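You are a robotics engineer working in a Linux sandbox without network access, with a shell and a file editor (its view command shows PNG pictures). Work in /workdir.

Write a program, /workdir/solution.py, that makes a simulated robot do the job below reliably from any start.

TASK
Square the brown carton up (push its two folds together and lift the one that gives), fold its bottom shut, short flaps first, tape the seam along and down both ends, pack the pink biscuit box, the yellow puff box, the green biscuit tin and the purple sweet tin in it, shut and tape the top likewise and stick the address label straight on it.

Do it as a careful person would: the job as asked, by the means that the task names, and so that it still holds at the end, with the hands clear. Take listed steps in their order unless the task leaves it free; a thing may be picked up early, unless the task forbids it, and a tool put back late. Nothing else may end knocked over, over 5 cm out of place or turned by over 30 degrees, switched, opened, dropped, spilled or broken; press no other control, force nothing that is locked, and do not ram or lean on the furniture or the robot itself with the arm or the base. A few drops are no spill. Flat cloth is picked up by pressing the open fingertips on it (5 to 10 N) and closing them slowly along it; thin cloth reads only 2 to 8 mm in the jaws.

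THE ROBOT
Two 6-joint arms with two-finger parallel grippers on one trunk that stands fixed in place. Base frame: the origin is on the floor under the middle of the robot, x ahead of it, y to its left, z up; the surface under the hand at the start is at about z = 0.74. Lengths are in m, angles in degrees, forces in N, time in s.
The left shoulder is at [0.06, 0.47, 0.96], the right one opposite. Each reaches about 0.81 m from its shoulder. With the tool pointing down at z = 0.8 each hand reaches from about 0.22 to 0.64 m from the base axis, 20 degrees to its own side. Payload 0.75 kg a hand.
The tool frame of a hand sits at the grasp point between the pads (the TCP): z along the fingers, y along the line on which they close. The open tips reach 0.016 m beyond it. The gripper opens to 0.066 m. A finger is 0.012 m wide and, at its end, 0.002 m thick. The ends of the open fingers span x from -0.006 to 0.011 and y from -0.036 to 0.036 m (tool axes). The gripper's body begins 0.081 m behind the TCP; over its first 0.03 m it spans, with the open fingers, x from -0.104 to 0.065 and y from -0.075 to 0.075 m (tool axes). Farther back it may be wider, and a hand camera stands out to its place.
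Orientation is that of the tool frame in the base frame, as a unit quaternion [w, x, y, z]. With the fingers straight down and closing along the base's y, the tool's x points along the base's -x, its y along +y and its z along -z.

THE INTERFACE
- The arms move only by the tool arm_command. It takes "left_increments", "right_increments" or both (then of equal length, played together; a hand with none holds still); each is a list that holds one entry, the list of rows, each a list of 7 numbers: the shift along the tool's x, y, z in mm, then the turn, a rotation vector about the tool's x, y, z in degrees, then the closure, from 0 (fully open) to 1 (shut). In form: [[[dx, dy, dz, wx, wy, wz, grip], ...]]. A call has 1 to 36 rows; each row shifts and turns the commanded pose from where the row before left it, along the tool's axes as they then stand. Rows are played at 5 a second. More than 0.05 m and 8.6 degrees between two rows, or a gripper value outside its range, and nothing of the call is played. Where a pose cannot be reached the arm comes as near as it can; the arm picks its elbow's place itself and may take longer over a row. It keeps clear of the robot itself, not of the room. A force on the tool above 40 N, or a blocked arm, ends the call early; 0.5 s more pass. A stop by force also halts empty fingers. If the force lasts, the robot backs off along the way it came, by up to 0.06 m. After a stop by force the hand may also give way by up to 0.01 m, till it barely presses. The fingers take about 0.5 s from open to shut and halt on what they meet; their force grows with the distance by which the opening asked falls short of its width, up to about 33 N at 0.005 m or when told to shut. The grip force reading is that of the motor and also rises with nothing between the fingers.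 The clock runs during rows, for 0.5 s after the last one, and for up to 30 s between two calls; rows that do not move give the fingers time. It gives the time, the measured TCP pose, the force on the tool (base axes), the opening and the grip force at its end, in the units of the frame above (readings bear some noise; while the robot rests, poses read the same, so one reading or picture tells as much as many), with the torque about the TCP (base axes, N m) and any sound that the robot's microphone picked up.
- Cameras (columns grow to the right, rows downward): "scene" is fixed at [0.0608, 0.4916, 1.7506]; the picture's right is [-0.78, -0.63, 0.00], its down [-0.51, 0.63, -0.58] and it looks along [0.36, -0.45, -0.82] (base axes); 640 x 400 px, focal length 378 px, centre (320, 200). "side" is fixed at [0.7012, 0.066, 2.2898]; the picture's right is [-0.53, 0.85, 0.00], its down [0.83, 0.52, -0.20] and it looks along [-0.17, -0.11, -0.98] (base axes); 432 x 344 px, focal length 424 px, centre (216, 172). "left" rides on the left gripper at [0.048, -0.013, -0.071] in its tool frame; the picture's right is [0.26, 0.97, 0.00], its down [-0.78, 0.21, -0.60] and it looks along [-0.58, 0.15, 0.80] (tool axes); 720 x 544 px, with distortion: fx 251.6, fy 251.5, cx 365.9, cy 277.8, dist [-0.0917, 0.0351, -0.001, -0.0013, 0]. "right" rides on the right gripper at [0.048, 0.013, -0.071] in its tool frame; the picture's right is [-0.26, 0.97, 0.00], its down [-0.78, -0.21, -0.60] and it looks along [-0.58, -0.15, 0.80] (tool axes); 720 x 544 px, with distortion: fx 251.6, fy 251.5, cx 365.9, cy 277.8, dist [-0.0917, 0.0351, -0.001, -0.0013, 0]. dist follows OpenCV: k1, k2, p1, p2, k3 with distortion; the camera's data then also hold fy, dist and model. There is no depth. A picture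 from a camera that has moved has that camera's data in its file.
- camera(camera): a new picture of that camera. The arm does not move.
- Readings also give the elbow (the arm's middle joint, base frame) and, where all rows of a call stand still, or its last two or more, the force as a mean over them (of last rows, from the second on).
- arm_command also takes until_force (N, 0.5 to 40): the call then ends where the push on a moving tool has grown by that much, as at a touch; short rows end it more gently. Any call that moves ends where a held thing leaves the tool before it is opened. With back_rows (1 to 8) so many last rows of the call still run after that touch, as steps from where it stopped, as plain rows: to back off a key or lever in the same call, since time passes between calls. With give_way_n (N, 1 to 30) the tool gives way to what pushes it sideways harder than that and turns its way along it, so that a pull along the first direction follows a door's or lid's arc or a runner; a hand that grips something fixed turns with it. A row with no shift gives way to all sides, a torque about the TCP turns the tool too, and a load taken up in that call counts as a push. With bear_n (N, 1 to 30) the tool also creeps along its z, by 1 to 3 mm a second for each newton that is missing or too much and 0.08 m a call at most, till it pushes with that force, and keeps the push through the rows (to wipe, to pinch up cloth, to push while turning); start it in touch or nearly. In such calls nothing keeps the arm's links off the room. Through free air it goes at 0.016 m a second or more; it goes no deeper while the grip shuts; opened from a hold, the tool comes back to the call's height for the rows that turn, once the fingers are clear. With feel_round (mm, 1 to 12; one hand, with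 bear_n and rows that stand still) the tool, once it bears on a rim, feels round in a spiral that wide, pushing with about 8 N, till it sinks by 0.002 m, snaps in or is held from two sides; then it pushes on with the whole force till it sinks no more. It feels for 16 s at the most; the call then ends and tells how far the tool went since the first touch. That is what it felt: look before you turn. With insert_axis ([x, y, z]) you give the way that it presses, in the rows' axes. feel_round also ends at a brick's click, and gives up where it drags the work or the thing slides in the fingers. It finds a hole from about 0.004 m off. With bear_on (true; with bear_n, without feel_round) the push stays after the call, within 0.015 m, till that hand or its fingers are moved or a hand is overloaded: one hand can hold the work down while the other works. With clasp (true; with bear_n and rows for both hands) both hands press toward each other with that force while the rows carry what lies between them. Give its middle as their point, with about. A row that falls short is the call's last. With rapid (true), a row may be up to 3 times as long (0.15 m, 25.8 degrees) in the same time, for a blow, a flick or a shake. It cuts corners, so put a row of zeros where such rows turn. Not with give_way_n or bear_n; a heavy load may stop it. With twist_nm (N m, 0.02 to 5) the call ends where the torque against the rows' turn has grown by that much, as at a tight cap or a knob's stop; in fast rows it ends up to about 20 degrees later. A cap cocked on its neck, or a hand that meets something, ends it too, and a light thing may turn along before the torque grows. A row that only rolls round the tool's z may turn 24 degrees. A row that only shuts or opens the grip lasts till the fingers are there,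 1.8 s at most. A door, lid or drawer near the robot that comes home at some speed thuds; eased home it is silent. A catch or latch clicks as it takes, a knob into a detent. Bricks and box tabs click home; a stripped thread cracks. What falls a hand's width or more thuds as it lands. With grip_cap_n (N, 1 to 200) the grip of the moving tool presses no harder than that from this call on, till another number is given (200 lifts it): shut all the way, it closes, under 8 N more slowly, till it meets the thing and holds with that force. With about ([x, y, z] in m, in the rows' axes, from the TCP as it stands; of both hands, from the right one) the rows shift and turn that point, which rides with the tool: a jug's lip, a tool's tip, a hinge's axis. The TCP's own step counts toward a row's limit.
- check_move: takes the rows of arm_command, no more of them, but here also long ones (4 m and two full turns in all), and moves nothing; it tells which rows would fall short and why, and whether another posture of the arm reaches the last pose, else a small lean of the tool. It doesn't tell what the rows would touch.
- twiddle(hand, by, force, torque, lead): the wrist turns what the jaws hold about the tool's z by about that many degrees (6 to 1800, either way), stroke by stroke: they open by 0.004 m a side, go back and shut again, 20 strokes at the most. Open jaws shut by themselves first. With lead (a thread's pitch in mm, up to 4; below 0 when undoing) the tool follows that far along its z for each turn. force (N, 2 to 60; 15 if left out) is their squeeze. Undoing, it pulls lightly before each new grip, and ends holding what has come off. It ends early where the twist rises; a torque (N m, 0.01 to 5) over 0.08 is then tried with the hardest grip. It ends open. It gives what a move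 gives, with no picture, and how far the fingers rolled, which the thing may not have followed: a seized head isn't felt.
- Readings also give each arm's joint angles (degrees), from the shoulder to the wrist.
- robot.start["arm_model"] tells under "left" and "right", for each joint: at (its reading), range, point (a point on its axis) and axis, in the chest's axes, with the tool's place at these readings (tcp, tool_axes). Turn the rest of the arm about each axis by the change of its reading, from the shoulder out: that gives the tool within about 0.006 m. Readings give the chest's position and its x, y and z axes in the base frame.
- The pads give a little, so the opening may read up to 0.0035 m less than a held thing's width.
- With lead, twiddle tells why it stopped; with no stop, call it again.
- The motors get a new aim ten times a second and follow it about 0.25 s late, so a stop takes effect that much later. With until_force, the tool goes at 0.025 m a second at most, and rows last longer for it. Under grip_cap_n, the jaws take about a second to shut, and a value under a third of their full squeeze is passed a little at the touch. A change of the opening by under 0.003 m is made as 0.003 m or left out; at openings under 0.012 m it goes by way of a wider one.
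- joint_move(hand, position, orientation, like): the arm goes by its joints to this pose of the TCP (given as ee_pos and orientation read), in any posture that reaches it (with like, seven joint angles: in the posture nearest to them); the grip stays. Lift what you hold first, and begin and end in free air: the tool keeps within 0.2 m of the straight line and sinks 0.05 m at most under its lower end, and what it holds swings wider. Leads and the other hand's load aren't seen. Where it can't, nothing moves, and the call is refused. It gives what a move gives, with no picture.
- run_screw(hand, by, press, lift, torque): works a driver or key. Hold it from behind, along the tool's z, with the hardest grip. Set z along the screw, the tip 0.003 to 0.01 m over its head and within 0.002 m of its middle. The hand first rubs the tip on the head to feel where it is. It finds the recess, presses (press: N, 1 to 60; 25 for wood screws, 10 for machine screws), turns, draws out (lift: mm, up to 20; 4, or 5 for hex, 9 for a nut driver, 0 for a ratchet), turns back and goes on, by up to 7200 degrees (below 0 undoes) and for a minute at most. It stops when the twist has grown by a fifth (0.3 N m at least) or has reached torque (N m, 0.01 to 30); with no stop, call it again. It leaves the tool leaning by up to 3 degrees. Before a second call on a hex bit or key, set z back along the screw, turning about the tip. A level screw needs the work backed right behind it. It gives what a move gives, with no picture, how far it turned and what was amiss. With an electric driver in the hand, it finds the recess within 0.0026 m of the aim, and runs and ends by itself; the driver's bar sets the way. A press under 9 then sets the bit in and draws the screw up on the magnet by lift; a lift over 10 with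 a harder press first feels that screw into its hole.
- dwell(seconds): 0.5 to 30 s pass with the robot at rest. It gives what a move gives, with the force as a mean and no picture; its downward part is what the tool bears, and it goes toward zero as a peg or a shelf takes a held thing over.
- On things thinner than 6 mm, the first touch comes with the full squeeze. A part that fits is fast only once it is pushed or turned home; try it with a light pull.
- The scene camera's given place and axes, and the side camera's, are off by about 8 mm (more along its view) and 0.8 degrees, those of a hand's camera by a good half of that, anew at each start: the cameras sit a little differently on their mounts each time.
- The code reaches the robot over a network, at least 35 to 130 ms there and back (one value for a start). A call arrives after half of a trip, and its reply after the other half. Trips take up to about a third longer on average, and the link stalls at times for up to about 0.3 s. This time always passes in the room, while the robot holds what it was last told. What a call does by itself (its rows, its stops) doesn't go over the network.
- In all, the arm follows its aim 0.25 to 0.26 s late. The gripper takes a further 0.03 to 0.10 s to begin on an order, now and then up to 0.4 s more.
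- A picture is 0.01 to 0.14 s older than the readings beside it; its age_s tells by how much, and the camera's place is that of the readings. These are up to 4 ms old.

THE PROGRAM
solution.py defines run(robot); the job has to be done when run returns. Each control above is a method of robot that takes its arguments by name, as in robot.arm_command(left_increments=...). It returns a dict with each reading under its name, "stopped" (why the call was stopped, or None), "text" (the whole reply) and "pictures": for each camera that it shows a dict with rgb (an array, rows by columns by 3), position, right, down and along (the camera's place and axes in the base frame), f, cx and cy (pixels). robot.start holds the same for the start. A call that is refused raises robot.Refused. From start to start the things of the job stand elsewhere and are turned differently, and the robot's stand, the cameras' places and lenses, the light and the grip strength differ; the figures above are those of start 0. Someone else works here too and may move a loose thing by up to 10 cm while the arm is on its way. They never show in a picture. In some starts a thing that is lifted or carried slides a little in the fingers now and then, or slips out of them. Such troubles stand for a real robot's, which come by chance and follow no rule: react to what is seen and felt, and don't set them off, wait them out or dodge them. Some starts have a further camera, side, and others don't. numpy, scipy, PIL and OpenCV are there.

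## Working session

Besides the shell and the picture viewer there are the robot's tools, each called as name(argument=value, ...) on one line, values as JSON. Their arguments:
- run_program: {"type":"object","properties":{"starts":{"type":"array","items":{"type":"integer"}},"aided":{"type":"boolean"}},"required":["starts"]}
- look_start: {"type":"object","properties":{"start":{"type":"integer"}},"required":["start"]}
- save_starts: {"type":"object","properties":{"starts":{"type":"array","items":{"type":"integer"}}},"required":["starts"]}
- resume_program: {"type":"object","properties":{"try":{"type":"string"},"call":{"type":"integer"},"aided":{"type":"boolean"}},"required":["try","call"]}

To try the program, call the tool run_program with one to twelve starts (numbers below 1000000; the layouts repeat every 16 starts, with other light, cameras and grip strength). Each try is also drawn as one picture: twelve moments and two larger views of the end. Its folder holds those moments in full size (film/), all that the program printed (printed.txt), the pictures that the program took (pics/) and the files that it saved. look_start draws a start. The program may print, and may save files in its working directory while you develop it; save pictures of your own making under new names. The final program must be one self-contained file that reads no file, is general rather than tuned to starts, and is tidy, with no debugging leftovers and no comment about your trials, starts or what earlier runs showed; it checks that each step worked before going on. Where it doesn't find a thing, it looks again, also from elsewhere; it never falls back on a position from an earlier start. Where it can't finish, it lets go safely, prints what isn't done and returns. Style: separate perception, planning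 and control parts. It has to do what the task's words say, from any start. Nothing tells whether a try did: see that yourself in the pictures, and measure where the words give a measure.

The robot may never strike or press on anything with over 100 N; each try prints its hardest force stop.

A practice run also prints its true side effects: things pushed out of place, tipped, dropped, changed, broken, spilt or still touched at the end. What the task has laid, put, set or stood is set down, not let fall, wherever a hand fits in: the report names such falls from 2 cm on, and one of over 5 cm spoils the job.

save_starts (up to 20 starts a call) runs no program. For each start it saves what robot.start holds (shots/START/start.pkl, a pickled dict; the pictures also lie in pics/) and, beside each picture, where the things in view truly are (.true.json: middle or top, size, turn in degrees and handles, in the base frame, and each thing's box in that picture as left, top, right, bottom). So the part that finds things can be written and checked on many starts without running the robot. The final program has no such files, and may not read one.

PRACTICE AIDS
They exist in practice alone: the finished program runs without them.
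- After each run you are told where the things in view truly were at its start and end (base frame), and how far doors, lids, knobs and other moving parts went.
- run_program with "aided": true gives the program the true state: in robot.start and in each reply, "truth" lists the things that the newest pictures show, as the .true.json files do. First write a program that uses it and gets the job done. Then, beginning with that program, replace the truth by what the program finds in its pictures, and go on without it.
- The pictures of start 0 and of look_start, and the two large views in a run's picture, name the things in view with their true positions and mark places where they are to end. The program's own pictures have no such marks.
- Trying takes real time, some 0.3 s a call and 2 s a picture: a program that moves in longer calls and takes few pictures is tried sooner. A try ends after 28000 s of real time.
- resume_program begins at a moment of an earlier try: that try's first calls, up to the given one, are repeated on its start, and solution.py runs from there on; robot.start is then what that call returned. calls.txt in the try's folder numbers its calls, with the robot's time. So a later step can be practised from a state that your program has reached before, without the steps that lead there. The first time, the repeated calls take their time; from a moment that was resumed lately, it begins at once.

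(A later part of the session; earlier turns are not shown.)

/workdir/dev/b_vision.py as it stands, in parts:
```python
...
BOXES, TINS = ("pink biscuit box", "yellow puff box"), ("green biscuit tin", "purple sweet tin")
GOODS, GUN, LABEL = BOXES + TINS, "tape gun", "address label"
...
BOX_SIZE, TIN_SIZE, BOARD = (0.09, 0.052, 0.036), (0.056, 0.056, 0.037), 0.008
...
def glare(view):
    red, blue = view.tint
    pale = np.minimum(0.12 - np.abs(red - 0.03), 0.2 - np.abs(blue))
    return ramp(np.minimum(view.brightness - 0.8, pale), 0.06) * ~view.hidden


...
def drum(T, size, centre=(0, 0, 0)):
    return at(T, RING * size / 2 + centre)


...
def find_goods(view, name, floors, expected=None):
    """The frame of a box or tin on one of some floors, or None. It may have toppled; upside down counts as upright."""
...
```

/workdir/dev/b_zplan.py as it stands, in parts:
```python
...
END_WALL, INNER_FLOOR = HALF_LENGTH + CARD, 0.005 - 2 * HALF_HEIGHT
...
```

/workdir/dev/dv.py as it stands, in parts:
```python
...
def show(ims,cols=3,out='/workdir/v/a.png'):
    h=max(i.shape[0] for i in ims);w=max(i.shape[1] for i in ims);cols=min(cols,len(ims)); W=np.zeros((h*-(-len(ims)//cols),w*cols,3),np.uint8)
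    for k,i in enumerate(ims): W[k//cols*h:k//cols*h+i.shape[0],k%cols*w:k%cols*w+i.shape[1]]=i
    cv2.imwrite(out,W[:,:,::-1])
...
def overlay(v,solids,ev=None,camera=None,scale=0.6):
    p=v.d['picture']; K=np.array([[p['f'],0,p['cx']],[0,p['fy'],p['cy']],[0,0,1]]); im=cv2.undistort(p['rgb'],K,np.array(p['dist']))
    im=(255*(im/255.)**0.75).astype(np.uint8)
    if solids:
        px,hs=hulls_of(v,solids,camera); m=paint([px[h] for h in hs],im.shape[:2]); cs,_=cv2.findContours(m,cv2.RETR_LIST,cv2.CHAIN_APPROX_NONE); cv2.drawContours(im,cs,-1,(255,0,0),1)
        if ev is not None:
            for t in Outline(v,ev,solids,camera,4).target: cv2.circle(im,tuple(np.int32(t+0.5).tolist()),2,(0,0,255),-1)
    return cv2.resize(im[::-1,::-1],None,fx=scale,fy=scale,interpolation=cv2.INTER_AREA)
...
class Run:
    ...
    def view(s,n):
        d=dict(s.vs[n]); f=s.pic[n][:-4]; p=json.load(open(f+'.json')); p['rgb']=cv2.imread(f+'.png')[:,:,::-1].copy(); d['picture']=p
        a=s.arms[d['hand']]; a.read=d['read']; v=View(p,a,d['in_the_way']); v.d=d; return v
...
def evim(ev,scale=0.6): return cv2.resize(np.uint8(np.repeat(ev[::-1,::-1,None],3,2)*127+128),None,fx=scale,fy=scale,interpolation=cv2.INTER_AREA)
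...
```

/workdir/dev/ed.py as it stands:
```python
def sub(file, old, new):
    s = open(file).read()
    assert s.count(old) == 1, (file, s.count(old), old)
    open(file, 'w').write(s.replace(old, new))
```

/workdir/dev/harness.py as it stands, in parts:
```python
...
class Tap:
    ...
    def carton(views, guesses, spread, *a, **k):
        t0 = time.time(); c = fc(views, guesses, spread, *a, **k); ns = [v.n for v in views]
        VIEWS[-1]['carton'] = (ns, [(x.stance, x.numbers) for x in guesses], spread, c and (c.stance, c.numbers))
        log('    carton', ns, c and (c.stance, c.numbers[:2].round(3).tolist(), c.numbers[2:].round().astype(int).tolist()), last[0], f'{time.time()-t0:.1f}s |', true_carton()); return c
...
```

```bash
cd /workdir/dev; sed -n 1,215p b_vision.py
```

```text
# ======================================================================
# Perception
# ======================================================================

BOXES, TINS = ("pink biscuit box", "yellow puff box"), ("green biscuit tin", "purple sweet tin")
GOODS, GUN, LABEL = BOXES + TINS, "tape gun", "address label"
CARD, FLAP, HALF_LENGTH, HALF_WIDTH, HALF_HEIGHT, SHORT_DROP = 0.0035, 0.075, 0.11, 0.075, 0.048, 0.004
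BOX_SIZE, TIN_SIZE, BOARD = (0.09, 0.052, 0.036), (0.056, 0.056, 0.037), 0.008
LABEL_SIZE, FEEDER_TOP = (0.114, 0.076, 0.0004), TABLE + 0.075
GUN_LYING, GUN_OVERTURNED = (pose((TABLE + 0.029) * Z, rot_x(roll)) for roll in (0, 180))
GUN_ON_EDGE = [pose((TABLE + height) * Z, rot_x(roll) @ rot_z(pitch))
               for height, roll, pitch in ((0.046, 90, 7), (0.05, -90, -22), (0.087, -90, 51))]
GUN_LEANING = [pose((TABLE + 0.055) * Z, rot_x(roll)) for roll in (35, -35, 145, -145)]
TABLE_TINT = np.array([-0.22, -0.2])      # log(red / green) and log(blue / green) in white light
FLAT = 88.0                               # shear of the flat carton
WORK_AREA = np.array([(0.1, -0.7), (0.85, 0.7)])
CALIBRATION_SPREAD = (0.7, 1, 1, 2.5, 2.5, 2.5, 3, 3, 5, 0.4, 0.4, 0.4)     # joints (degrees), mount (mm, degrees)
CORNERS = np.array([(x, y, z) for x in (-1, 1) for y in (-1, 1) for z in (-1, 1)], float)
RING = np.array([(cosd(a), sind(a), z) for z in (-1, 1) for a in range(0, 360, 15)])


def ramp(value, width):
    return np.clip(value / width, -1, 1)


class View:
    """A hand camera's picture, freed of distortion, with the joint readings that place it."""

    def __init__(self, picture, arm, in_the_way=()):
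        self.arm, self.read, self.in_the_way = arm, arm.read.copy(), in_the_way
        self.focal = np.array([picture["f"], picture["fy"]])
        self.centre = np.array([picture["cx"], picture["cy"]])
        lens = np.c_[np.r_[np.diag(self.focal), [[0, 0]]], np.r_[self.centre, 1]]
        rgb = cv2.undistort(np.ascontiguousarray(picture["rgb"]), lens, np.asarray(picture["dist"], float))
        rgb = cv2.GaussianBlur(rgb.astype(np.float32), (0, 0), 0.8) + 6
        self.light = rgb.mean(axis=2)
        self.brightness = self.light / np.percentile(self.light, 99.5)
        self.raw_tint = np.log(rgb[..., ::2] / rgb[..., 1:2])

    @property
    def pose(self):
        return forward(self.arm.hand, self.read + self.arm.offsets) @ self.arm.mount

    @property
    def tint(self):
        unclipped = np.clip((258 - self.light[..., None]) / 25, 0, 1)
        return np.moveaxis(self.raw_tint - unclipped * self.arm.cast.astype(np.float32), 2, 0)

    @property
    def hidden(self):
        ahead = [solid[at(inv(self.pose), solid)[:, 2] > 0.04] for solid in self.in_the_way]
        hulls = [cv2.convexHull(np.float32(self.project(solid)))[:, 0] for solid in ahead if len(solid)]
        return (paint(hulls, self.light.shape) > 0) | self.arm.blind

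    @property
    def lit(self):
        return np.clip((self.light - 24) / 22, 0, 1) * ~self.hidden

    def project(self, points, camera=None):
        camera = self.pose if camera is None else camera
        local = (points - camera[:3, 3]) @ camera[:3, :3]
        return self.centre + self.focal * local[..., :2] / np.maximum(local[..., 2:], 0.02)

    def at_height(self, pixel, z):
        ray = self.pose[:3, :3] @ np.r_[(pixel - self.centre) / self.focal, 1]
        return self.pose[:3, 3] + ray * (z - self.pose[2, 3]) / min(ray[2], -0.05)


def sample(image, pixels):
    return map_coordinates(image, [pixels[..., 1], pixels[..., 0]], order=1)


def learn_camera(arm, views):
    """A camera's colour cast from the table's green, and the part of its picture that the fingers hide."""
    tints = np.vstack([view.raw_tint[::6, ::6][view.light[::6, ::6] > 80] for view in views])
    table = TABLE_TINT
    for width in (0.2, 0.15, 0.1, 0.07, 0.07):
        table = np.median(tints[np.linalg.norm(tints - table, axis=1) < width], axis=0)
    arm.cast = table - TABLE_TINT
    dark = np.uint8(np.percentile([view.light for view in views], 65, axis=0) < 50)
    arm.blind = cv2.dilate(cv2.morphologyEx(dark, cv2.MORPH_OPEN, np.ones((5, 5))), np.ones((9, 9))) > 0


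# Colour evidence: +1 on the thing, -1 on its surroundings, 0 where the picture doesn't tell.

def brown(view):
    red, blue = view.tint
    return ramp(np.minimum(red + 0.01, -0.1 - blue), 0.12) * view.lit


def pink(view):
    red, blue = view.tint
    return ramp(np.minimum(red - 0.02, np.minimum(blue + 0.08 + 0.35 * red, 0.9 * red + 0.05 - blue)), 0.08) * view.lit


def yellow(view):
    red, blue = view.tint
    return ramp(np.minimum(np.minimum(red + 0.1, -0.06 - blue), 3 * (0.02 - 0.3 * blue - red)), 0.1) * view.lit


def golden(view):
    red, blue = view.tint
    return ramp(np.minimum(red + 0.58, -0.6 - blue), 0.12) * view.lit


def purple(view):
    red, blue = view.tint
    return ramp(np.minimum(red - 0.03, blue - 0.2), 0.12) * view.lit


def deep_green(view):
    red, blue = view.tint
    return ramp(np.minimum(-0.5 - red, 0.1 - blue), 0.12) * view.lit


def sky_blue(view):
    red, blue = view.tint
    return ramp(np.minimum(blue - 0.1, -0.2 - red), 0.12) * view.lit


def blue_or_orange(view):
    """Grey tells nothing here: it may be the tape gun's side plate."""
    red, blue = view.tint
    orange = ramp(np.minimum(red + 0.03, -0.08 - blue), 0.12) * view.lit
    return np.maximum(sky_blue(view), orange) * np.clip((np.hypot(red, blue) - 0.1) / 0.06, 0, 1)


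def white(view):
    red, blue = view.tint
    return ramp(np.minimum(view.brightness - 0.68, np.minimum(red + 0.14, blue + 0.22)), 0.08) * ~view.hidden


def glare(view):
    red, blue = view.tint
    pale = np.minimum(0.12 - np.abs(red - 0.03), 0.2 - np.abs(blue))
    return ramp(np.minimum(view.brightness - 0.8, pale), 0.06) * ~view.hidden


def well_lit(colour, view):
    return np.minimum(colour(view), ramp(view.brightness - 0.4, 0.08) * ~view.hidden)


def block(T, size, centre=(0, 0, 0)):
    return at(T, CORNERS * size / 2 + centre)


def drum(T, size, centre=(0, 0, 0)):
    return at(T, RING * size / 2 + centre)


# Shapes, as convex solids. The goods and the label have their frame in the middle of their top.

def size_of(name):
    return BOX_SIZE if name in BOXES else TIN_SIZE


def box_shape(T):
    return [block(T, BOX_SIZE, (0, 0, -BOX_SIZE[2] / 2))]


def upper_face_of_box(T):
    return [solid[np.argsort(solid[:, 2])[4:]] for solid in box_shape(T)]


def tin_shape(T):
    """The lid, and the whole tin."""
    return [drum(T, (*TIN_SIZE[:2], height), (0, 0, -height / 2)) for height in (0.01, TIN_SIZE[2])]


def goods_shape(name, T):
    return (box_shape if name in BOXES else tin_shape)(T)[-1:]


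def label_shape(T):
    return [block(T, LABEL_SIZE)]


def gun_shape(T):
    """The handle and the roll; the nose, the tape to it and the side plate count only once the gun has fallen."""
    solids = [block(T, (0.149, 0.0215, 0.026), (-0.079, -0.0175, 0)),
              drum(T, (0.11, 0.11, 0.047), (0.035, 0.01, 0.002))]
    if not lies_properly(T):
        plate = ((-0.041, 0.022), (-0.041, -0.031), (0.133, -0.052), (0.138, -0.043), (0.064, 0.022))
        solids += [block(T, (0.025, 0.025, 0.05), (0.137, -0.048, 0)),
                   block(T @ pose((0.109, -0.011, 0.002), rot_z(-43)), (0.07, 0.002, 0.047)),
                   at(T, np.array([(x, y, z) for x, y in plate for z in (-0.029, -0.026)]))]
    return solids


def lies_properly(T):
    return T[2, 2] >= 0.98


def is_leaning(T):
    return 0.5 <= abs(T[2, 2]) < 0.98


def is_on_edge(T):
    return abs(T[2, 2]) < 0.5


class Carton:
    """The carton's place, its shear, and the angles of its upper flaps: near, far, left and right."""

    def __init__(self, stance, x, y, yaw, shear, flaps=(0, 0, 0, 0)):
        self.stance, self.x, self.y, self.yaw, self.shear = stance, x, y, yaw, shear
        self.flaps = np.array(flaps, float)

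    @staticmethod
    def lying_on(base, shear):
        x, y, _ = at(base, -HALF_WIDTH * sind(shear) * Y)
        return Carton("lying", x, y, heading(base[:3, 0]), shear)
```

```bash
cd /workdir/dev; sed -n 255,422p b_zplan.py; cat dv.py; cat q37.py; cat q34.py
```

```text
    return touch((along, 0, up), tool(0, tilt, 90), FINGERTIP)


def gripping_goods(name):
    return touch((0, 0, -0.016), tool(0, 12 * (name != TINS[1])), FINGERTIP)


def place_in_carton(name):
    """Where a thing's top is to end, in the frame Carton.rim: boxes side by side, and a tin on each."""
    side = 1 if name in (BOXES[0], TINS[0]) else -1
    if name in BOXES:
        return pose((side * 0.032, 0, INNER_FLOOR + BOX_SIZE[2] + 0.006), rot_y(-11 * side) @ rot_z(-90))
    return pose((side * 0.032, 0, INNER_FLOOR + BOX_SIZE[2] + TIN_SIZE[2] + 0.005), rot_x(-5))


def goods_grasp(name, thing, rim):
    """The grasp of a box or tin that lies flat. In the carton it leans off the nearer long wall."""
    turn = wrap(heading(thing[:3, 0]) + 70, 180) - 70 if name in BOXES else 0
    lean = -11 * np.clip((inv(rim) @ thing)[0, 3] / 0.032, -1, 1) * (name in BOXES and is_in_carton(thing, rim))
    return pose(thing[:3, 3], rot_vec(rim[:3, 1] * lean) @ rot_z(turn)) @ gripping_goods(name)


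def on_top_of(name, thing, left, up):
    """Fingertips on a box or tin, with the hand leaning away from the carton's left end."""
    solid, = goods_shape(name, thing)
    return touch(np.r_[solid[:, :2].mean(axis=0), solid[:, 2].max()] + (0, left, up), tool(-90, 38), (0.008, 0, 0.017))


def is_in_carton(thing, rim, half_length=HALF_LENGTH):
    return bool(np.all(np.abs((inv(rim) @ thing)[:2, 3]) < (HALF_WIDTH, half_length)))


def carrying(grasp, over_carton):
    """The left hand's way from a grasp toward the carton: low over the other goods, and up before the flaps."""
    before_flaps = blend(grasp, over_carton, max(0, 1 - 0.19 / np.linalg.norm((over_carton - grasp)[:2, 3])))
    before_flaps[2, 3] = over_carton[2, 3]
    return [within_reach("left", T) for T in (raised(grasp, 0.055), before_flaps)]


def gun_raising(lying):
    """Hand poses that stand the gun up while its nose stays on the table."""
    nose = at(lying, GUN_NOSE)
    upright = pose(nose, rot_z(heading(lying[:3, 0]) / 2 + 145) @ rot_y(-30)) @ inv(ROLLER)
    poses = []
    for t in np.linspace(0.1, 1, 13):
        R = blend(lying, upright, t)[:3, :3]
        poses.append(touch(nose + Z * 0.013 * np.sqrt(max(0, 1 - R[2, 2] ** 2)), R, GUN_NOSE) @ GUN_GRASP)
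    return poses


def gun_grasp(gun, offsets):
    """The grasp of the lying gun's handle, leant as little as the wrist allows, and a pose above it."""
    for lean in range(6, 14):
        grasp = gun @ pose(GUN_GRASP[:3, 3], rot_x(lean) @ GUN_GRASP[:3, :3])
        if any(room_in_joints(flipped, offsets) > 3 for flipped in postures("right", grasp)[1:]):
            break
    return grasp, gun @ pose(GUN_GRASP[:3, 3], rot_x(lean + 6) @ GUN_GRASP[:3, :3]) @ pose(-0.13 * Z)


def obstacles_among(things):
    here = np.eye(4)
    solids = {GUN: zip(gun_shape(here), (False, True)), LABEL: [([(-0.057, -0.06, -0.075), (0.086, 0.06, 0)], False)],
              **{name: [(*goods_shape(name, here), name in TINS)] for name in GOODS}}
    return [Obstacle(place, *solid) for name, place in things.items() for solid in solids[name]]


def room_at(place, hand_poses, things):
    """How far half-shut hands, posed in a frame, keep from the things on the table."""
    outer_faces = (HAND_OUTLINE[:, 2] > -0.065) & (np.abs(HAND_OUTLINE[:, 1]) > 0.03)
    half_shut = HAND_OUTLINE - 0.022 * np.outer(outer_faces * np.sign(HAND_OUTLINE[:, 1]), Y)
    points = np.vstack([at(place @ T, half_shut) for T in hand_poses])
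    return min(obstacle.distance(points) for obstacle in obstacles_among(things))


def roomiest(places, hand_poses, things):
    """The first place at which the hands have room enough, or else the best."""
    return max(places, key=lambda place: min(0.016, room_at(place, hand_poses, things)))


# Ways of a thing that has fallen, each a list of its frames:

def grips_on(name, thing):
    """Hand poses in a thing's frame: across toppled goods; on the gun's handle, or on its roll while on edge."""
    if name in GOODS:
        down = -thing[2, :3]
        point = -size_of(name)[2] / 2 * Z - (np.abs(down) @ size_of(name) / 2 - 0.018) * down
        return [touch(point, aim_tool(down, np.cross(down, z)), FINGERTIP) for z in (Z, -Z)]
    if is_on_edge(thing):
        downs = [unit(-np.sign(thing[2, 1]) * Y - plumb * thing[2, :3]) for plumb in (0.7, 0)]
        return [touch(GUN_HUB - 0.026 * down, aim_tool(down, x), FINGERTIP) for down in downs for x in (X, -X)]
    past_plate = 0 if lies_properly(thing) else 0.03
    return [pose(GUN_GRASP[:3, 3] - past_plate * X, tool(0, 180 * (thing[2, 2] < 0), roll)) for roll in (180, 0)]


def freest_first(name, ways, obstacles):
    """The ways, sorted by how well the thing and the hand on it keep clear of obstacles."""
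    start = ways[0][0]
    own = [at(inv(start), np.vstack(gun_shape(start))), GUN_NOSE * (1, 1, 0)] if name == GUN else box_shape(np.eye(4))
    outline = np.vstack([*own, *(at(grip, HAND_OUTLINE) for grip in grips_on(name, start))])

    def crowding(way):
        points = np.array([at(frame, outline) for frame in way])
        gaps = np.min([obstacle.distance(points) for obstacle in (PLATFORM, BRINK, *obstacles)], axis=0)
        return np.sum(np.maximum(0.015 - gaps, 0))

    return sorted(ways, key=crowding)


def gun_sliding(gun, end):
    """Ways along the table to an end, straight or bowed, turning early or late."""
    return [[shifted(pose(blend(gun, end, t)[:3, 3], blend(gun, end, t ** delay)[:3, :3]),
                     np.array((x, y, 0)) * sind(180 * t)) for t in np.linspace(0, 1, 13)]
            for x in (0, -0.04, 0.04) for y in (0, -0.04, 0.04) for delay in (1, 0.5, 2)]


def gun_dragging(gun, end, obstacles):
    """The gun's freest way to an end, and then ever shorter parts of it. If it leans, the grip takes half the lean."""
    gun = about(at(gun, GUN_GRASP[:3, 3]), rot_vec(32 * np.cross(gun[:3, 2], end[:3, 2]))) @ gun
    way = freest_first(GUN, gun_sliding(gun, end), obstacles)[0]
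    return [way[:count] for count in range(len(way), 2, -2)]


def gun_rolling(overturned):
    """The overturned gun's way up onto the rim of its roll."""
    rim = at(overturned, (0.035, 0.065, 0.027))
    return [[about(rim, rot_vec(overturned[:3, 0] * angle)) @ overturned for angle in np.linspace(0, 84, 8)]]


def gun_righting(gun, home, obstacles):
    """Ways that carry the gun, as it stands on edge, to a free place near home and lean it far toward its side."""
    ways, hub = [], at(gun, GUN_HUB)
    for yaw in sorted(range(-180, 180, 30), key=abs):
        for place in ((home[0, 3] + x, y, 0) for x in (0.02, -0.02) for y in (-0.41, -0.36, -0.46)):
            upright = pose(place, rot_z(yaw - heading(gun[:3, 0]))) @ pose(-hub * (1, 1, 0)) @ gun
            foot, axis = at(upright, GUN_HUB - 0.026 * Z) - 0.055 * Z, np.cross(upright[:3, 2], Z)
            ways.append([gun, *(raised(blend(gun, upright, t), 0.012) for t in np.linspace(0, 1, 7)),
                         *(raised(about(foot, rot_vec(axis * a)) @ upright, 0.006) for a in (20, 40, 55, 80, 90))])
    return [way[:-2] for way in freest_first(GUN, ways, obstacles)]


def goods_righting(name, thing, home, obstacles):
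    """Ways that carry a toppled box or tin to its home and lean it there toward its bottom."""
    ways, height, half = [], size_of(name)[2], np.abs(thing[2, :3]) @ size_of(name) / 2
    foot = -height * Z - half * thing[2, :3]
    for yaw in sorted(range(-180, 180, 30), key=abs):
        turned = rot_z(yaw) @ thing[:3, :3]
        edge = home[:3, 3] + half * turned[:, 2] + (0.003 - height) * Z
        level, leant = (touch(edge, rot_vec(np.cross(turned[:, 2], Z) * a) @ turned, foot) for a in (0, 52))
        lifted = [blend(thing, level, t) for t in np.linspace(0, 1, 5)] + [blend(level, leant, 0.5), leant]
        ways.append([thing, *(raised(frame, 0.055) for frame in lifted), leant])
    return freest_first(name, ways, obstacles)


def crowding_by(carton, grasp):
    """By how much the hand comes nearer to the carton than it should."""
    return max(0.0, 0.01 - carton.distance(at(grasp, HAND_OUTLINE)))


def leading(name, ways, arm, carton):
    """The end of the first way that the hand can lead a thing along, and the hand's poses before and on that way."""
    for way in ways:
        for grip in sorted(grips_on(name, way[0]), key=lambda grip: crowding_by(carton, way[0] @ grip)):
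            poses = [within_reach(arm.hand, frame @ grip, pivot=0) for frame in way]
            before = [within_reach(arm.hand, raised(poses[0] @ pose(-0.055 * Z), up)) for up in (0.045, 0)]
            with suppress(Trouble):
                posture_for(arm.hand, before + poses, arm.aim, arm.offsets)
                return way[-1], before, poses
    raise Trouble(f"the {name} lies out of reach")
import pickle,glob,sys,warnings; warnings.simplefilter("ignore")
exec(open('/workdir/dev/a_geom.py').read())
for f in sorted(glob.glob('/workdir/dev/b_*.py')): exec(open(f).read())
exec(open('/workdir/dev/c_control.py').read())
for f in sorted(glob.glob('/workdir/dev/d_*.py')): exec(open(f).read())
np.set_printoptions(precision=3,suppress=True,linewidth=200)
def proj(p,T,X):
    c=(np.asarray(X)-T[:3,3])@T[:3,:3]; x=c[...,0]/c[...,2]; y=c[...,1]/c[...,2]
    if 'dist' in p:
        k1,k2,p1,p2,k3=p['dist']; r=x*x+y*y; f=1+k1*r+k2*r*r
        x,y=x*f+2*p1*x*y+p2*(r+2*x*x), y*f+p1*(r+2*y*y)+2*p2*x*y
    u=np.stack([p['f']*x+p['cx'],p.get('fy',p['f'])*y+p['cy']],-1); u[c[...,2]<0.005]=-1e4; return u
def ortho_view(p,T,o,ex,ey,ra,rb,res,grid=0.01,gamma=0.55):
    a=np.arange(ra[0],ra[1],res); b=np.arange(rb[1],rb[0],-res)
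    P=np.asarray(o)+a[None,:,None]*np.asarray(ex)+b[:,None,None]*np.asarray(ey); u=proj(p,T,P).astype(np.float32)
    im=cv2.remap(p['rgb'],u[...,0],u[...,1],cv2.INTER_CUBIC); im=(255*(im/255.)**gamma).astype(np.uint8); ov=im.copy()
    for g in np.arange(np.ceil(ra[0]/grid)*grid,ra[1],grid):
        x=int(round((g-ra[0])/res)); cv2.line(ov,(x,0),(x,len(b)),(255,0,0),1); cv2.putText(im,f'{g*1000:.0f}',(x+1,10),0,0.33,(255,255,0),1)
    for g in np.arange(np.ceil(rb[0]/grid)*grid,rb[1],grid):
        y=int(round((rb[1]-g)/res)); cv2.line(ov,(0,y),(len(a),y),(255,0,0),1); cv2.putText(im,f'{g*1000:.0f}',(1,y-1),0,0.33,(255,255,0),1)
    return cv2.addWeighted(im,0.7,ov,0.3,0)
def show(ims,cols=3,out='/workdir/v/a.png'):
    h=max(i.shape[0] for i in ims);w=max(i.shape[1] for i in ims);cols=min(cols,len(ims)); W=np.zeros((h*-(-len(ims)//cols),w*cols,3),np.uint8)
    for k,i in enumerate(ims): W[k//cols*h:k//cols*h+i.shape[0],k%cols*w:k%cols*w+i.shape[1]]=i
    cv2.imwrite(out,W[:,:,::-1])
def load(pat):
    f=sorted(glob.glob('/workdir/runs/'+pat))[-1]; p,arms,truth=pickle.load(open(f,'rb')); c=f[:-4].split('_')[-1]
    tcp={h:forward(h,a[0]+a[1]) for h,a in arms.items()}
    T=tcp[c]@arms[c][2] if c in arms else pose(p['position'],square_up(np.c_[p['right'],p['down'],p['along']]))
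    return p,T,tcp,truth
def mkview(d,arm):
    arm.read=d['read']; v=View(d['picture'],arm); v.d=d; return v
def overlay(v,solids,ev=None,camera=None,scale=0.6):
    p=v.d['picture']; K=np.array([[p['f'],0,p['cx']],[0,p['fy'],p['cy']],[0,0,1]]); im=cv2.undistort(p['rgb'],K,np.array(p['dist']))
    im=(255*(im/255.)**0.75).astype(np.uint8)
    if solids:
        px,hs=hulls_of(v,solids,camera); m=paint([px[h] for h in hs],im.shape[:2]); cs,_=cv2.findContours(m,cv2.RETR_LIST,cv2.CHAIN_APPROX_NONE); cv2.drawContours(im,cs,-1,(255,0,0),1)
        if ev is not None:
            for t in Outline(v,ev,solids,camera,4).target: cv2.circle(im,tuple(np.int32(t+0.5).tolist()),2,(0,0,255),-1)
    return cv2.resize(im[::-1,::-1],None,fx=scale,fy=scale,interpolation=cv2.INTER_AREA)
def flat_true(t):
    t=t['brown carton']; yaw=t['yaw']+90; c=np.array(t['centre'])-rot_z(yaw)@(0,0.075,0); return Carton('lying',c[0],c[1],yaw,88)
def data(s):
    D=pickle.load(open(f'/workdir/runs/076_start{s}/data.pkl','rb')); arms={h:Arm(h) for h in SIDE}; C=pickle.load(open('/workdir/dev/cals.pkl','rb'))[s]
    for h in arms: arms[h].__dict__.update(C[h])
    return D,arms
import json
def revive(o):
    if isinstance(o, tuple) and o and isinstance(o[0], str) and o[0] == '@':
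        c = globals()[o[1]]; x = Arm('left') if c is Arm else c.__new__(c); x.__dict__.update(revive(o[2]))
        if c is Arm and np.ndim(x.blind) == 1: x.blind = np.unpackbits(x.blind).reshape(544, 720) > 0
        return x
    return {k: revive(v) for k, v in o.items()} if isinstance(o, dict) else o
class Run:
    def __init__(s,pat='[0-9]*'):
        s.d=sorted(glob.glob('/workdir/runs/'+pat+'*/'))[-1]; s.rec,vs=pickle.load(open(s.d+'rec.pkl','rb')); s.vs={v['n']:v for v in vs}
        s.job=revive(pickle.load(open(s.d+'state_end.pkl','rb'))[2]); s.arms=s.job.body.arms
        pics=sorted((f for f in glob.glob(s.d+'pics/*.png') if '/000_' not in f),key=lambda f:int(f.split('/')[-1].split('_')[0]))
        ns=[int(l.split()[0]) for l in open(s.d+'calls.txt') if l.split()[-1]=='camera']; s.pic=dict(zip(ns[::-1],pics[::-1]))
    def view(s,n):
        d=dict(s.vs[n]); f=s.pic[n][:-4]; p=json.load(open(f+'.json')); p['rgb']=cv2.imread(f+'.png')[:,:,::-1].copy(); d['picture']=p
        a=s.arms[d['hand']]; a.read=d['read']; v=View(p,a,d['in_the_way']); v.d=d; return v
    def moves(s,a,b):
        for n,t,w,r,H in s.rec:
            if a<=n<=b: print(n,f'{t:.0f}',w,r[0] or '',*[f"| {h[0]} {x['pose'][:3,3]} e{((x['pose']-x['goal'])[:3,3]*1000).round().astype(int)} P{x['push'].round().astype(int)} w{x['width']}" for h,x in H.items()])
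def evim(ev,scale=0.6): return cv2.resize(np.uint8(np.repeat(ev[::-1,::-1,None],3,2)*127+128),None,fx=scale,fy=scale,interpolation=cv2.INTER_AREA)
def taping(pat,k=0):
    R=Run(pat); L=open(R.d+'log.txt').read().split('\n'); st=[int(l.split('call')[1].split()[0]) for l in L if '> run_tape' in l][k]
    heard={int(l.split()[1]):l.split('heard: ')[1] for l in L if 'heard' in l}
    c=revive(pickle.load(open(R.d+f'state_{st:03d}.pkl','rb'))[2]).carton; out=[]
    for n,t,w,_,H in R.rec:
        if st+3<n<st+24 and w[0]=='run_tape':
            if 'right' in H:
                P,G=(inv(c.rim)@H['right'][k]@inv(GUN_GRASP)@ROLLER for k in ('pose','goal')); out.append(f"{n} {(P[:3,3]*1000).round().astype(int)} e{((P-G)[:3,3]*1000).round().astype(int)} p{-np.degrees(np.arctan2(P[2,0],P[1,0])):.0f} w{H['right']['width']*1000:.1f} {heard.get(n,'')}")
            else: out.append(f"{n} L e{((inv(c.rim)@H['left']['pose']-inv(c.rim)@H['left']['goal'])[:3,3]*1000).round().astype(int)}")
    print(pat,' | '.join(out).replace('[ ','[').replace('  ',' '))
def taping(pat,k=0,F=False):
    R=Run(pat); L=open(R.d+'log.txt').read().split('\n'); st=[int(l.split('call')[1].split()[0]) for l in L if '> run_tape' in l][k]
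    heard={int(l.split()[1]):l.split('heard: ')[1] for l in L if 'heard' in l}
    c=revive(pickle.load(open(R.d+f'state_{st:03d}.pkl','rb'))[2]).carton; out=[]
    for n,t,w,_,H in R.rec:
        if n>st+3:
            if w[0]=='put_gun_back': break
            if 'right' in H:
                P,G=(inv(c.rim)@H['right'][k]@inv(GUN_GRASP)@ROLLER for k in ('pose','goal')); i=lambda v:','.join(str(int(round(x))) for x in v)
                out.append(f"{n} {i(P[:3,3]*1000)} e{i((P-G)[1:3,3]*1000)} p{-np.degrees(np.arctan2(P[2,0],P[1,0])):.0f} w{H['right']['width']*1000:.1f} {heard.get(n,'')}"+(f" F{i(c.rim[:3,:3].T@H['right']['F'])}" if F else ''))
    print(pat,' | '.join(out).replace('  ',' '))
exec(open('dv.py').read())
import time
R=Run(sys.argv[1]); name=GOODS[int(sys.argv[2])]; ims=[]
for n in sorted(R.vs):
    if int(sys.argv[3])<=n<=int(sys.argv[4]) and R.vs[n]['hand']=='left':
        v=R.view(n); t0=time.time(); T=find_thing(v,name); tr=v.d['truth'].get(name)
        print(n,None if T is None else (T[:3,3],T[2,:3].round(1)),f'{time.time()-t0:.1f}s',tr and (tr['centre'],tr['tilt']))
        ims.append(overlay(v,[] if T is None else (box_shape if name in BOXES else tin_shape)(T),scale=0.5))
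show(ims,4)
# goods finder on recorded views: normal cases
exec(open('dv.py').read())
import os,time,re
from collections import Counter
res=Counter(); errs=[]; t0=time.time()
ds=[d.split('/')[-2] for d in sorted(glob.glob('/workdir/runs/*/')) if os.path.exists(d+'rec.pkl') and re.match(sys.argv[1],d.split('/')[-2])]
for d in ds:
    R=Run(d); L=open(R.d+'log.txt').read().split('\n'); exp={}
    for l in L:
        m=re.match(r'\s+thing (\d+) ((?:pink|yellow|green|purple) \w+ \w+) (None|\(array\(\[(.*?)\]\), (-?\d+))(.*)',l)
        if not m: continue
        n,name=int(m[1]),m[2]; old=None if m[3]=='None' else flat_pose(*eval(m[4])[:2],int(m[5]),eval(m[4])[2]); v=R.view(n)
        T=find_thing(v,name,exp.get(name)); tr=v.d['truth'].get(name)
        if old is not None: exp[name]=old
        k=('none' if old is None else 'old', 'none' if T is None else 'side' if not lies_properly(T) else 'table' if T[2,3]<0.78 else 'board')
        res[k]+=1
        if k not in (('old','board'),('none','none')): print(d[:3],d[9:],n,name[:6],k,None if T is None else (T[:3,3],round(heading(T[:3,0]))),tr and (tr['centre'],tr['yaw'],tr.get('tilt')),flush=True)
print(res,time.time()-t0)
```

```bash
cd /workdir/dev; sed -n 215,570p b_vision.py
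```

```text
    @staticmethod
    def standing(stance, place, flaps):
        return Carton(stance, *place[:2, 3], heading(place[:3, 0]), 0.0, flaps)

    def with_flaps(self, *flaps):
        return self.like(np.r_[self.numbers[:4], flaps])

    @property
    def numbers(self):
        return np.r_[self.x, self.y, self.yaw, self.shear, self.flaps]

    def like(self, numbers):
        return Carton(self.stance, *numbers[:4], numbers[4:8])

    @property
    def middle(self):
        """Frame in the middle of the walls: y along the long ones, z toward the upper opening."""
        if self.stance == "lying":
            return pose((self.x, self.y, TABLE + CARD + HALF_WIDTH * cosd(self.shear)), rot_z(self.yaw) @ rot_y(-90))
        legs = FLAP + 0.001 if self.stance == "bottom up" else 0.0025
        return flat_pose(self.x, self.y, self.yaw, TABLE + legs + HALF_HEIGHT)

    @property
    def base(self):
        """Frame on the table, in the middle of the wall that the carton lies on."""
        return flat_pose(self.x, self.y, self.yaw) @ pose(HALF_WIDTH * sind(self.shear) * Y)

    @property
    def rim(self):
        """Frame in the middle of the upper opening, level with the hinges of the long flaps."""
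        return self.middle @ pose(HALF_HEIGHT * Z)

    def solids(self):
        across = np.array([cosd(self.shear), -sind(self.shear), 0])
        outward = np.array([-X, X, np.cross(Z, across), np.cross(across, Z)])
        along = np.array([Y, Y, across, across])
        centres = np.array([-HALF_WIDTH * across, HALF_WIDTH * across, HALF_LENGTH * Y, -HALF_LENGTH * Y])
        centres = centres + outward * CARD / 2
        length = np.repeat([HALF_LENGTH, HALF_WIDTH], 2)[:, None]
        height = np.repeat([HALF_HEIGHT, HALF_HEIGHT - SHORT_DROP], 2)[:, None]
        panels = [(centres, along * length, outward * CARD / 2, height * Z)]
        for end, angles in ((1, self.flaps[:, None]), (-1, np.full((4, 1), 90.0 * (self.stance == "upright")))):
            way, face = end * cosd(angles) * Z - sind(angles) * outward, end * sind(angles) * Z + cosd(angles) * outward
            panels.append((centres + end * height * Z + way * FLAP / 2, along * (length - 0.003), face * CARD / 2,
                           way * FLAP / 2))
        centre, *halves = (np.vstack(part) for part in zip(*panels))
        return list(at(self.middle, centre[:, None] + CORNERS @ np.stack(halves, axis=1)))


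def paint(hulls, shape, scale=1.0):
    mask = np.zeros(shape, np.uint8)
    for hull in hulls:
        cv2.fillConvexPoly(mask, np.int32(np.clip(hull * scale, -2000, 2000) * 16), 1, shift=4)
    return mask


def hulls_of(view, solids, camera=None):
    """The picture's pixels of all corners, and for each solid the numbers of the corners on its outline."""
    pixels = view.project(np.vstack(solids), camera)
    starts = np.cumsum([0] + [len(solid) for solid in solids])
    return pixels, [a + cv2.convexHull(np.float32(pixels[a:b]), returnPoints=False)[:, 0]
                    for a, b in zip(starts, starts[1:])]


class Outline:
    """Points along a model's outline in a view, each matched with the nearest edge of the evidence."""

    def __init__(self, view, evidence, solids, camera, reach):
        pixels, hulls = hulls_of(view, solids, camera)
        first, second = np.concatenate(hulls), np.concatenate([np.roll(hull, -1) for hull in hulls])
        side = pixels[second] - pixels[first]
        length = np.linalg.norm(side, axis=1)
        counts = np.where(length > 3, np.minimum(np.ceil(length / 6), 80), 0).astype(int)
        edge = np.repeat(np.arange(len(first)), counts)
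        share = np.concatenate([(np.arange(n) + 0.5) / max(n, 1) for n in counts])[:, None]
        point = pixels[first[edge]] + share * side[edge]
        normal = side[edge, ::-1] * (1, -1) / length[edge, None]
        inside = np.all((point > 8) & (point < np.array(evidence.shape[::-1]) - 8), axis=1)
        free = inside & (sample(paint([pixels[h] for h in hulls], evidence.shape), point + 2 * normal) == 0)
        edge, share, point, normal = edge[free], share[free], point[free], normal[free]

        steps = np.arange(-reach - 4, reach + 5)
        profile = sample(evidence, point[:, None] + steps[:, None] * normal[:, None])
        count = 2 * reach + 2
        window = [profile[:, k:k + count] for k in range(8)]
        crossing = (window[3] > 0) & (window[4] <= 0) & (sum(window[:3]) > 1.0) & (sum(window[5:]) < -1.0)
        offset = steps[3:3 + count] + window[3] / np.maximum(window[3] - window[4], 1e-6)
        nearest = np.where(crossing, np.abs(offset), np.inf).argmin(axis=1)[:, None]
        found, offset = (np.take_along_axis(a, nearest, 1)[:, 0] for a in (crossing, offset))
        self.agree = int(np.sum(found & (np.abs(offset) < 2.5)))
        self.clash = int(np.sum(~(found & (np.abs(offset) < 2.5))
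                                & ((profile[:, reach] < -0.6) | (profile[:, reach + 8] > 0.6))))
        self.first, self.second = first[edge[found]], second[edge[found]]
        self.share, self.normal = share[found], normal[found]
        self.target = point[found] + offset[found, None] * self.normal

    def misses(self, pixels):
        point = pixels[self.first] * (1 - self.share) + pixels[self.second] * self.share
        return np.sum((point - self.target) * self.normal, axis=1)


def fit_outline(views, evidence, shape, start, spread, cameras=None, reaches=(24, 14, 8, 4, 3)):
    """The numbers that lay a shape's outline on the edges seen, and how many points agree and clash."""
    start, spread = np.asarray(start, float), np.asarray(spread, float)
    free = np.flatnonzero(spread)
    fixed_cameras = [view.pose for view in views]
    cameras = cameras or (lambda numbers: fixed_cameras)

    def numbers_of(steps):
        return start + np.bincount(free, steps * spread[free], len(start))

    def outlines_of(numbers, reach):
        return [Outline(view, image, shape(numbers), camera, reach)
                for view, image, camera in zip(views, evidence, cameras(numbers))]

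    def misses(steps):
        numbers = numbers_of(steps)
        corners = np.vstack(shape(numbers))
        return np.concatenate([outline.misses(view.project(corners, camera))
                               for outline, view, camera in zip(outlines, views, cameras(numbers))])

    steps = np.zeros(len(free))
    for reach in reaches:
        outlines, noise = outlines_of(numbers_of(steps), reach), max(1.0, reach / 5)
        for _ in range(3):
            miss = misses(steps)
            slope = np.array([misses(steps + 0.01 * e) - miss for e in np.eye(len(free))]) / 0.01
            weighted = slope / (noise ** 2 + miss ** 2) / 8
            steps = steps - np.linalg.solve(weighted @ slope.T + np.eye(len(free)), weighted @ miss + steps)
    outlines = outlines_of(numbers_of(steps), 4)
    return numbers_of(steps), sum(o.agree for o in outlines), sum(o.clash for o in outlines)


def best_overlap(views, evidence, shape, candidates, steps):
    """The best of some candidates by how much of the evidence they cover, improved by a pattern search."""
    small = [cv2.resize(image, None, fx=0.25, fy=0.25, interpolation=cv2.INTER_AREA) for image in evidence]
    cameras = [view.pose for view in views]

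    def overlap(numbers):
        solids, total = shape(numbers), 0.0
        for view, image, camera in zip(views, small, cameras):
            pixels, hulls = hulls_of(view, solids, camera)
            total += float(np.vdot(image, paint([pixels[h] - 1.5 for h in hulls], image.shape, 0.25)))
        return total

    score, best = max(((overlap(c), np.asarray(c, float)) for c in candidates), key=lambda pair: pair[0])
    for scale in (1.0, 0.5, 0.25):
        for _ in range(12):
            before = score
            for step in (sign * scale * row for row in np.diag(steps) if row.any() for sign in (1, -1)):
                trial = overlap(best + step)
                if trial > score:
                    score, best = trial, best + step
            if score == before:
                break
    return best


def blobs(view, evidence, z, count=3):
    """Where the largest patches of evidence lie on the table, if they are at a height z."""
    mask = cv2.morphologyEx(np.uint8(evidence > 0.3), cv2.MORPH_OPEN, np.ones((3, 3)))
    _, _, stats, centres = cv2.connectedComponentsWithStats(cv2.morphologyEx(mask, cv2.MORPH_CLOSE, np.ones((7, 7))))
    places = [view.at_height(centres[k], z)[:2] for k in 1 + np.argsort(-stats[1:, 4]) if stats[k, 4] > 60]
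    return [p for p in places if np.all((p > WORK_AREA[0]) & (p < WORK_AREA[1]))][:count]


def fits_well(agree, clash, least=40):
    return agree >= least and clash <= 0.35 * agree


def calibrate(views):
    """Find both arms' joint offsets and camera mounts from views of the flat carton, and return that carton."""
    arms = list(dict.fromkeys(view.arm for view in views))
    for arm in arms:
        learn_camera(arm, [view for view in views if view.arm is arm])
    evidence = [brown(view) for view in views]
    flat = Carton("lying", 0, 0, 0, FLAT)

    def shape(numbers):
        return flat.like(numbers).solids()

    def cameras(numbers):
        errors = dict(zip(arms, numbers[8:].reshape(-1, 12)))
        mounts = {arm: camera_mount(arm.hand) @ small_pose(errors[arm][6:]) for arm in arms}
        return [forward(v.arm.hand, v.read + errors[v.arm][:6]) @ mounts[v.arm] for v in views]

    places = [p for view, image in zip(views, evidence) for p in blobs(view, image, TABLE, 1)]
    if not places:
        return None
    candidates = [(*np.median(places, axis=0), yaw, *flat.numbers[3:]) for yaw in range(-90, 90, 15)]
    rough = best_overlap(views, evidence, shape, candidates, (0.02, 0.02, 6, 0, 0, 0, 0, 0))
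    spread = np.r_[0.04, 0.04, 8, np.zeros(5), np.tile(CALIBRATION_SPREAD, len(arms))]
    numbers, agree, clash = fit_outline(views, evidence, shape, np.r_[rough, np.zeros(12 * len(arms))], spread, cameras,
                                        reaches=(50, 36, 24, 14, 8, 6, 4, 3))
    if not fits_well(agree, 2 * clash, 30 * len(views)):
        return None
    for arm, errors in zip(arms, numbers[8:].reshape(-1, 12)):
        arm.offsets, arm.mount = errors[:6], camera_mount(arm.hand) @ small_pose(errors[6:])
    return flat.like(numbers)


def find_carton(views, guesses, spread):
    """The carton as the first guess, or one that fits the views clearly better, adjusted within a spread; or None."""
    evidence, found = [brown(view) for view in views], []
    for guess in guesses:
        def shape(numbers):
            return guess.like(numbers).solids()

        shifts = [np.r_[x, y, np.zeros(6)] for x in (0, -0.06, 0.06) for y in (0, -0.06, 0.06)]
        steps = np.r_[0.016, 0.016, 6, spread[0] / 2, np.zeros(4)]
        rough = best_overlap(views, evidence, shape, guess.numbers + np.array(shifts), steps)
        for start in (guess.numbers, rough):
            numbers, agree, clash = fit_outline(views, evidence, shape, start, np.r_[0.03, 0.03, 10, spread])
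            found.append((agree - clash + 25 * (guess is guesses[0]), agree, clash, guess.like(numbers)))
    _, agree, clash, carton = max(found, key=lambda entry: entry[0])
    return carton if fits_well(agree, clash, 50 * len(views)) else None


def find_shape(view, colours, shape_at, rests, period, expected=None, telltale=None, leanings=()):
    """The frame of a thing, or None.

    The first of the colours is its own; the others may show on it too.
    Its rests are its frames at no shift and turn, the likeliest first; in the others it may rock a little.
    Its leanings are such frames from which it may be far off in height and tilt, as it lies propped on something.
    A telltale is a colour that only the first of its solids has.
    """
    own, *others = (colour(view) for colour in colours)
    evidence = np.max([own, *others], axis=0)
    marks = np.maximum(telltale(view), 0) if telltale else np.zeros_like(own)
    turns, found = range(-period // 2, period // 2, 15), []
    for rank, rest in enumerate([*rests, *leanings]):
        solids, propped = shape_at(rest), rank >= len(rests)

        def moved(x, y, yaw, up=0, roll=0, pitch=0):
            return flat_pose(x, y, yaw, up) @ about(rest[:3, 3], rot_vec((roll, pitch, 0)))

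        def shape(numbers):
            motion = moved(*numbers)
            return [at(motion, solid) for solid in solids]

        places = blobs(view, own, rest[2, 3], 4) + blobs(view, marks, rest[2, 3])
        guesses = [[(*(place - (rot_z(yaw) @ part.mean(axis=0))[:2]), yaw, 0, 0, 0) for yaw in turns]
                   for place in places for part in solids[:2]]
        starts = [best_overlap([view], [evidence + 4 * marks], shape, turned, (0.012, 0.012, 8, 0, 0, 0))
                  for turned in guesses]
        if expected is not None:
            starts.append((*expected[:2, 3], heading(expected[:3, 0]), 0, 0, 0))
        spread = np.array((0.02, 0.02, 8, 0.02, 16, 16) if propped else (0.01, 0.01, 8, 0.005, 4, 4) if rank else
                          (0.01, 0.01, 8, 0, 0, 0))
        for start in starts:
            numbers, agree, clash = fit_outline([view], [evidence], shape, start, spread, reaches=(20, 12, 8, 4, 3))
            shares = [share_of(view, image, part) for image, part in zip([marks, own][not telltale:], shape(numbers))]
            frame = moved(*numbers[:2], wrap(numbers[2], period), *numbers[3:] * propped) @ rest
            possible = np.all(np.abs(numbers[3:]) <= 3.3 * spread[3:]) and is_leaning(frame) == propped
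            if possible and fits_well(agree, clash, 40 if propped else 25) and min(shares) > 0.15:
                found.append((agree - 2 * clash - 8 * np.sqrt(rank), frame))
        if any(score > 60 for score, _ in found):
            break
    return max(found, key=lambda entry: entry[0])[1] if found else None


def in_sight(view, solid):
    pixels, hulls = hulls_of(view, [solid])
    return (paint([pixels[hulls[0]]], view.light.shape) > 0) & ~view.hidden


def share_of(view, evidence, solid):
    """How much of what is in sight of a solid shows the evidence."""
    inside = in_sight(view, solid)
    return np.sum(evidence[inside] > 0.3) / (inside.sum() + 100)


def from_above(view, image, frame, half, step):
    """An image of a view as it lies on the plane of a frame; x grows with the rows and y with the columns."""
    axes = [np.arange(-h, h + step / 2, step) for h in half]
    grid = np.stack([*np.meshgrid(*axes, indexing="ij"), np.zeros([len(axis) for axis in axes])], axis=-1)
    pixels = np.float32(view.project(at(frame, grid)))
    return cv2.remap(np.float32(image), pixels[..., 0], pixels[..., 1], cv2.INTER_LINEAR)


def find_tin(view, is_purple, height):
    """The frame of the purple or the green tin, found by the golden rim of its lid, or None."""
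    red, blue = view.tint
    middle = pose(view.at_height(view.centre * (1, 0.6), height))
    gold, lid = (from_above(view, image * view.lit, middle, (0.25, 0.25), 0.001) for image in (red - blue, blue))
    ridge = np.clip(cv2.morphologyEx(gold, cv2.MORPH_TOPHAT, np.ones((7, 7))) / 0.25, 0, 1)
    radius = np.hypot(*np.mgrid[-36:37, -36:37])
    masks = abs(radius - 26.5) < 1.2, abs(radius - 33) < 2, radius < 20
    rim, around, inside = (np.float32(mask / mask.sum()) for mask in masks)
    lid_fits = ((cv2.filter2D(lid, -1, inside) > 0) == is_purple) & (cv2.filter2D(gold, -1, inside) < 0.4)
    score = cv2.filter2D(ridge, -1, rim - around) * lid_fits
    best = np.unravel_index(score.argmax(), score.shape)
    return shifted(middle, np.r_[np.array(best) / 1000 - 0.25, 0]) if score[best] > 0.42 else None


def find_goods(view, name, floors, expected=None):
    """The frame of a box or tin on one of some floors, or None. It may have toppled; upside down counts as upright."""
    (length, width, height), colour = size_of(name), (pink, yellow, deep_green, purple)[GOODS.index(name)]
    upright = [pose((floor + height) * Z) for floor in floors]
    on_side = [pose((0, -height / 2, floor + width / 2), rot_x(90)) for floor in floors]
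    if name in BOXES:
        rests = [upright[-1], on_side[-1], pose((height / 2, 0, floors[-1] + length / 2), rot_y(90))]
        tinged = (colour, glare, brown if colour is pink else colour)   # the table's green light browns pink sides
        searches = [*(partial(find_shape, view, (colour, glare), box_shape, [T], 180, expected) for T in upright),
                    partial(find_shape, view, tinged, box_shape, rests, 180, expected),
                    partial(find_shape, view, (partial(well_lit, colour), glare), upper_face_of_box, rests, 180)]
    else:
        colours = (colour, glare, golden)
        searches = [*(partial(find_tin, view, colour is purple, T[2, 3]) for T in upright),
                    partial(find_shape, view, colours, tin_shape, on_side[::-1], 360, None, yellow),
                    partial(find_shape, view, colours, partial(goods_shape, name), upright[::-1], 15)]
    return next((place for place in (search() for search in searches) if place is not None), None)


def on_its_floor(view, name, place):
    """The frame of a box or tin, moved along the line of sight onto the order board if its blue surrounds the foot."""
    solid, = goods_shape(name, place)
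    middle, (red, blue) = solid.mean(axis=0), view.tint
    foot = (solid - middle) * (1.25, 1.25, 0) + (*middle[:2], TABLE + BOARD)
    ground = (in_sight(view, foot) & ~in_sight(view, solid)) * (red < -0.12) * view.lit
    floor = TABLE + BOARD * (np.sum(ground[blue < -0.05]) < 2 * np.sum(ground[blue > 0.05]) + 20)
    return pose(view.at_height(view.project(place[:3, 3]), place[2, 3] - solid[:, 2].min() + floor), place[:3, :3])


def find_thing(view, name, expected=None):
    if name in GOODS:
        place = find_goods(view, name, (TABLE + BOARD, TABLE), expected)
        return None if place is None else on_its_floor(view, name, place)
    if name == GUN:
        rests = (GUN_LYING, GUN_OVERTURNED, *GUN_ON_EDGE)
        return find_shape(view, [blue_or_orange], gun_shape, rests, 360, expected, sky_blue, GUN_LEANING)
    return find_shape(view, [white], label_shape, [pose(FEEDER_TOP * Z)], 180, expected)


def find_hanging_label(view, expected):
    """The frame of the label where the fingers hold it, with x toward its free end; or None."""
    def shape(numbers):
        return label_shape(expected @ small_pose(numbers) @ pose(0.045 * X))

    numbers, agree, clash = fit_outline([view], [white(view)], shape, np.zeros(6), (4, 4, 4, 6, 20, 6),
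                                        reaches=(40, 24, 14, 8, 4, 3))
    return expected @ small_pose(numbers) if fits_well(agree, clash, 30) else None


def tape_cover(view, face, half):
    """For each 2 mm along a strip on a face: 1 if tape lies on it, 0 if it is bare, and nan if it can't be told."""
    red, blue = view.tint
    gold, lit, light = (from_above(view, image, face, (0.06, half), 0.002)
                        for image in (red - blue, view.lit, view.light))
    card = np.r_[0:10, 51:61]
    strip = slice(27, 34)
    clear = (lit[strip].min(axis=0) > 0.5) & (light[strip].max(axis=0) < 235) & (lit[card].mean(axis=0) > 0.3)
    richer = gold[strip].min(axis=0) - np.sum(gold[card] * lit[card], axis=0) / (lit[card].sum(axis=0) + 1e-6)
    faces_camera = unit(at(inv(face), view.pose[:3, 3]))[2] > 0.2
    return np.where(clear & faces_camera, richer > 0.12, np.nan)
```

```bash
cd /workdir/dev; cp -r bak4 /tmp/bak4_copy 2>/dev/null; mkdir -p bak5; cp a_geom.py b_vision.py b_zplan.py c_control.py d_job.py z_run.py bak5/
cat > /tmp/e.py <<'EOF'
from ed import sub
sub('b_vision.py', '''def goods_shape(name, T):''', '''def lid_within_rim(T):
    return [drum(T, (0.051, 0.051, 0.001))]


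def goods_shape(name, T):''')
sub('b_vision.py', '''                    partial(find_shape, view, colours, partial(goods_shape, name), upright[::-1], 15)]''',
'''                    partial(find_shape, view, colours, partial(goods_shape, name), upright[::-1], 15),
                    partial(find_shape, view, colours[:2], lid_within_rim, upright, 15)]''')
EOF
PYTHONPATH=. python3 /tmp/e.py
cat > q39.py <<'EOF'
exec(open('dv.py').read())
import time
R=Run(sys.argv[1]); name=GOODS[int(sys.argv[2])]; ims=[]
rim=R.job.carton.rim
floors = rim[2, 3] + INNER_FLOOR + np.array([0] if name in BOXES else [BOX_SIZE[2], 0])
for n in map(int,sys.argv[3:]):
    v=R.view(n); t0=time.time(); T=find_goods(v,name,floors); tr=v.d['truth'].get(name)
    print(n,None if T is None else (T[:3,3],T[2,:3].round(1)),f'{time.time()-t0:.1f}s',tr and (tr['centre'],tr['tilt']))
    ims.append(overlay(v,[] if T is None else (box_shape if name in BOXES else tin_shape)(T),scale=0.8))
    ims.append(evim(np.maximum((pink, yellow, deep_green, purple)[GOODS.index(name)](v),glare(v)),0.8))
show(ims,2)
EOF
python3 q39.py 143 2 524 527
```

```text
524 (array([ 0.382, -0.035,  0.821]), array([0., 0., 1.])) 0.5s ([0.382, -0.035, 0.802], 0)
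527 (array([ 0.381, -0.037,  0.821]), array([0., 0., 1.])) 0.5s ([0.382, -0.035, 0.802], 0)
```

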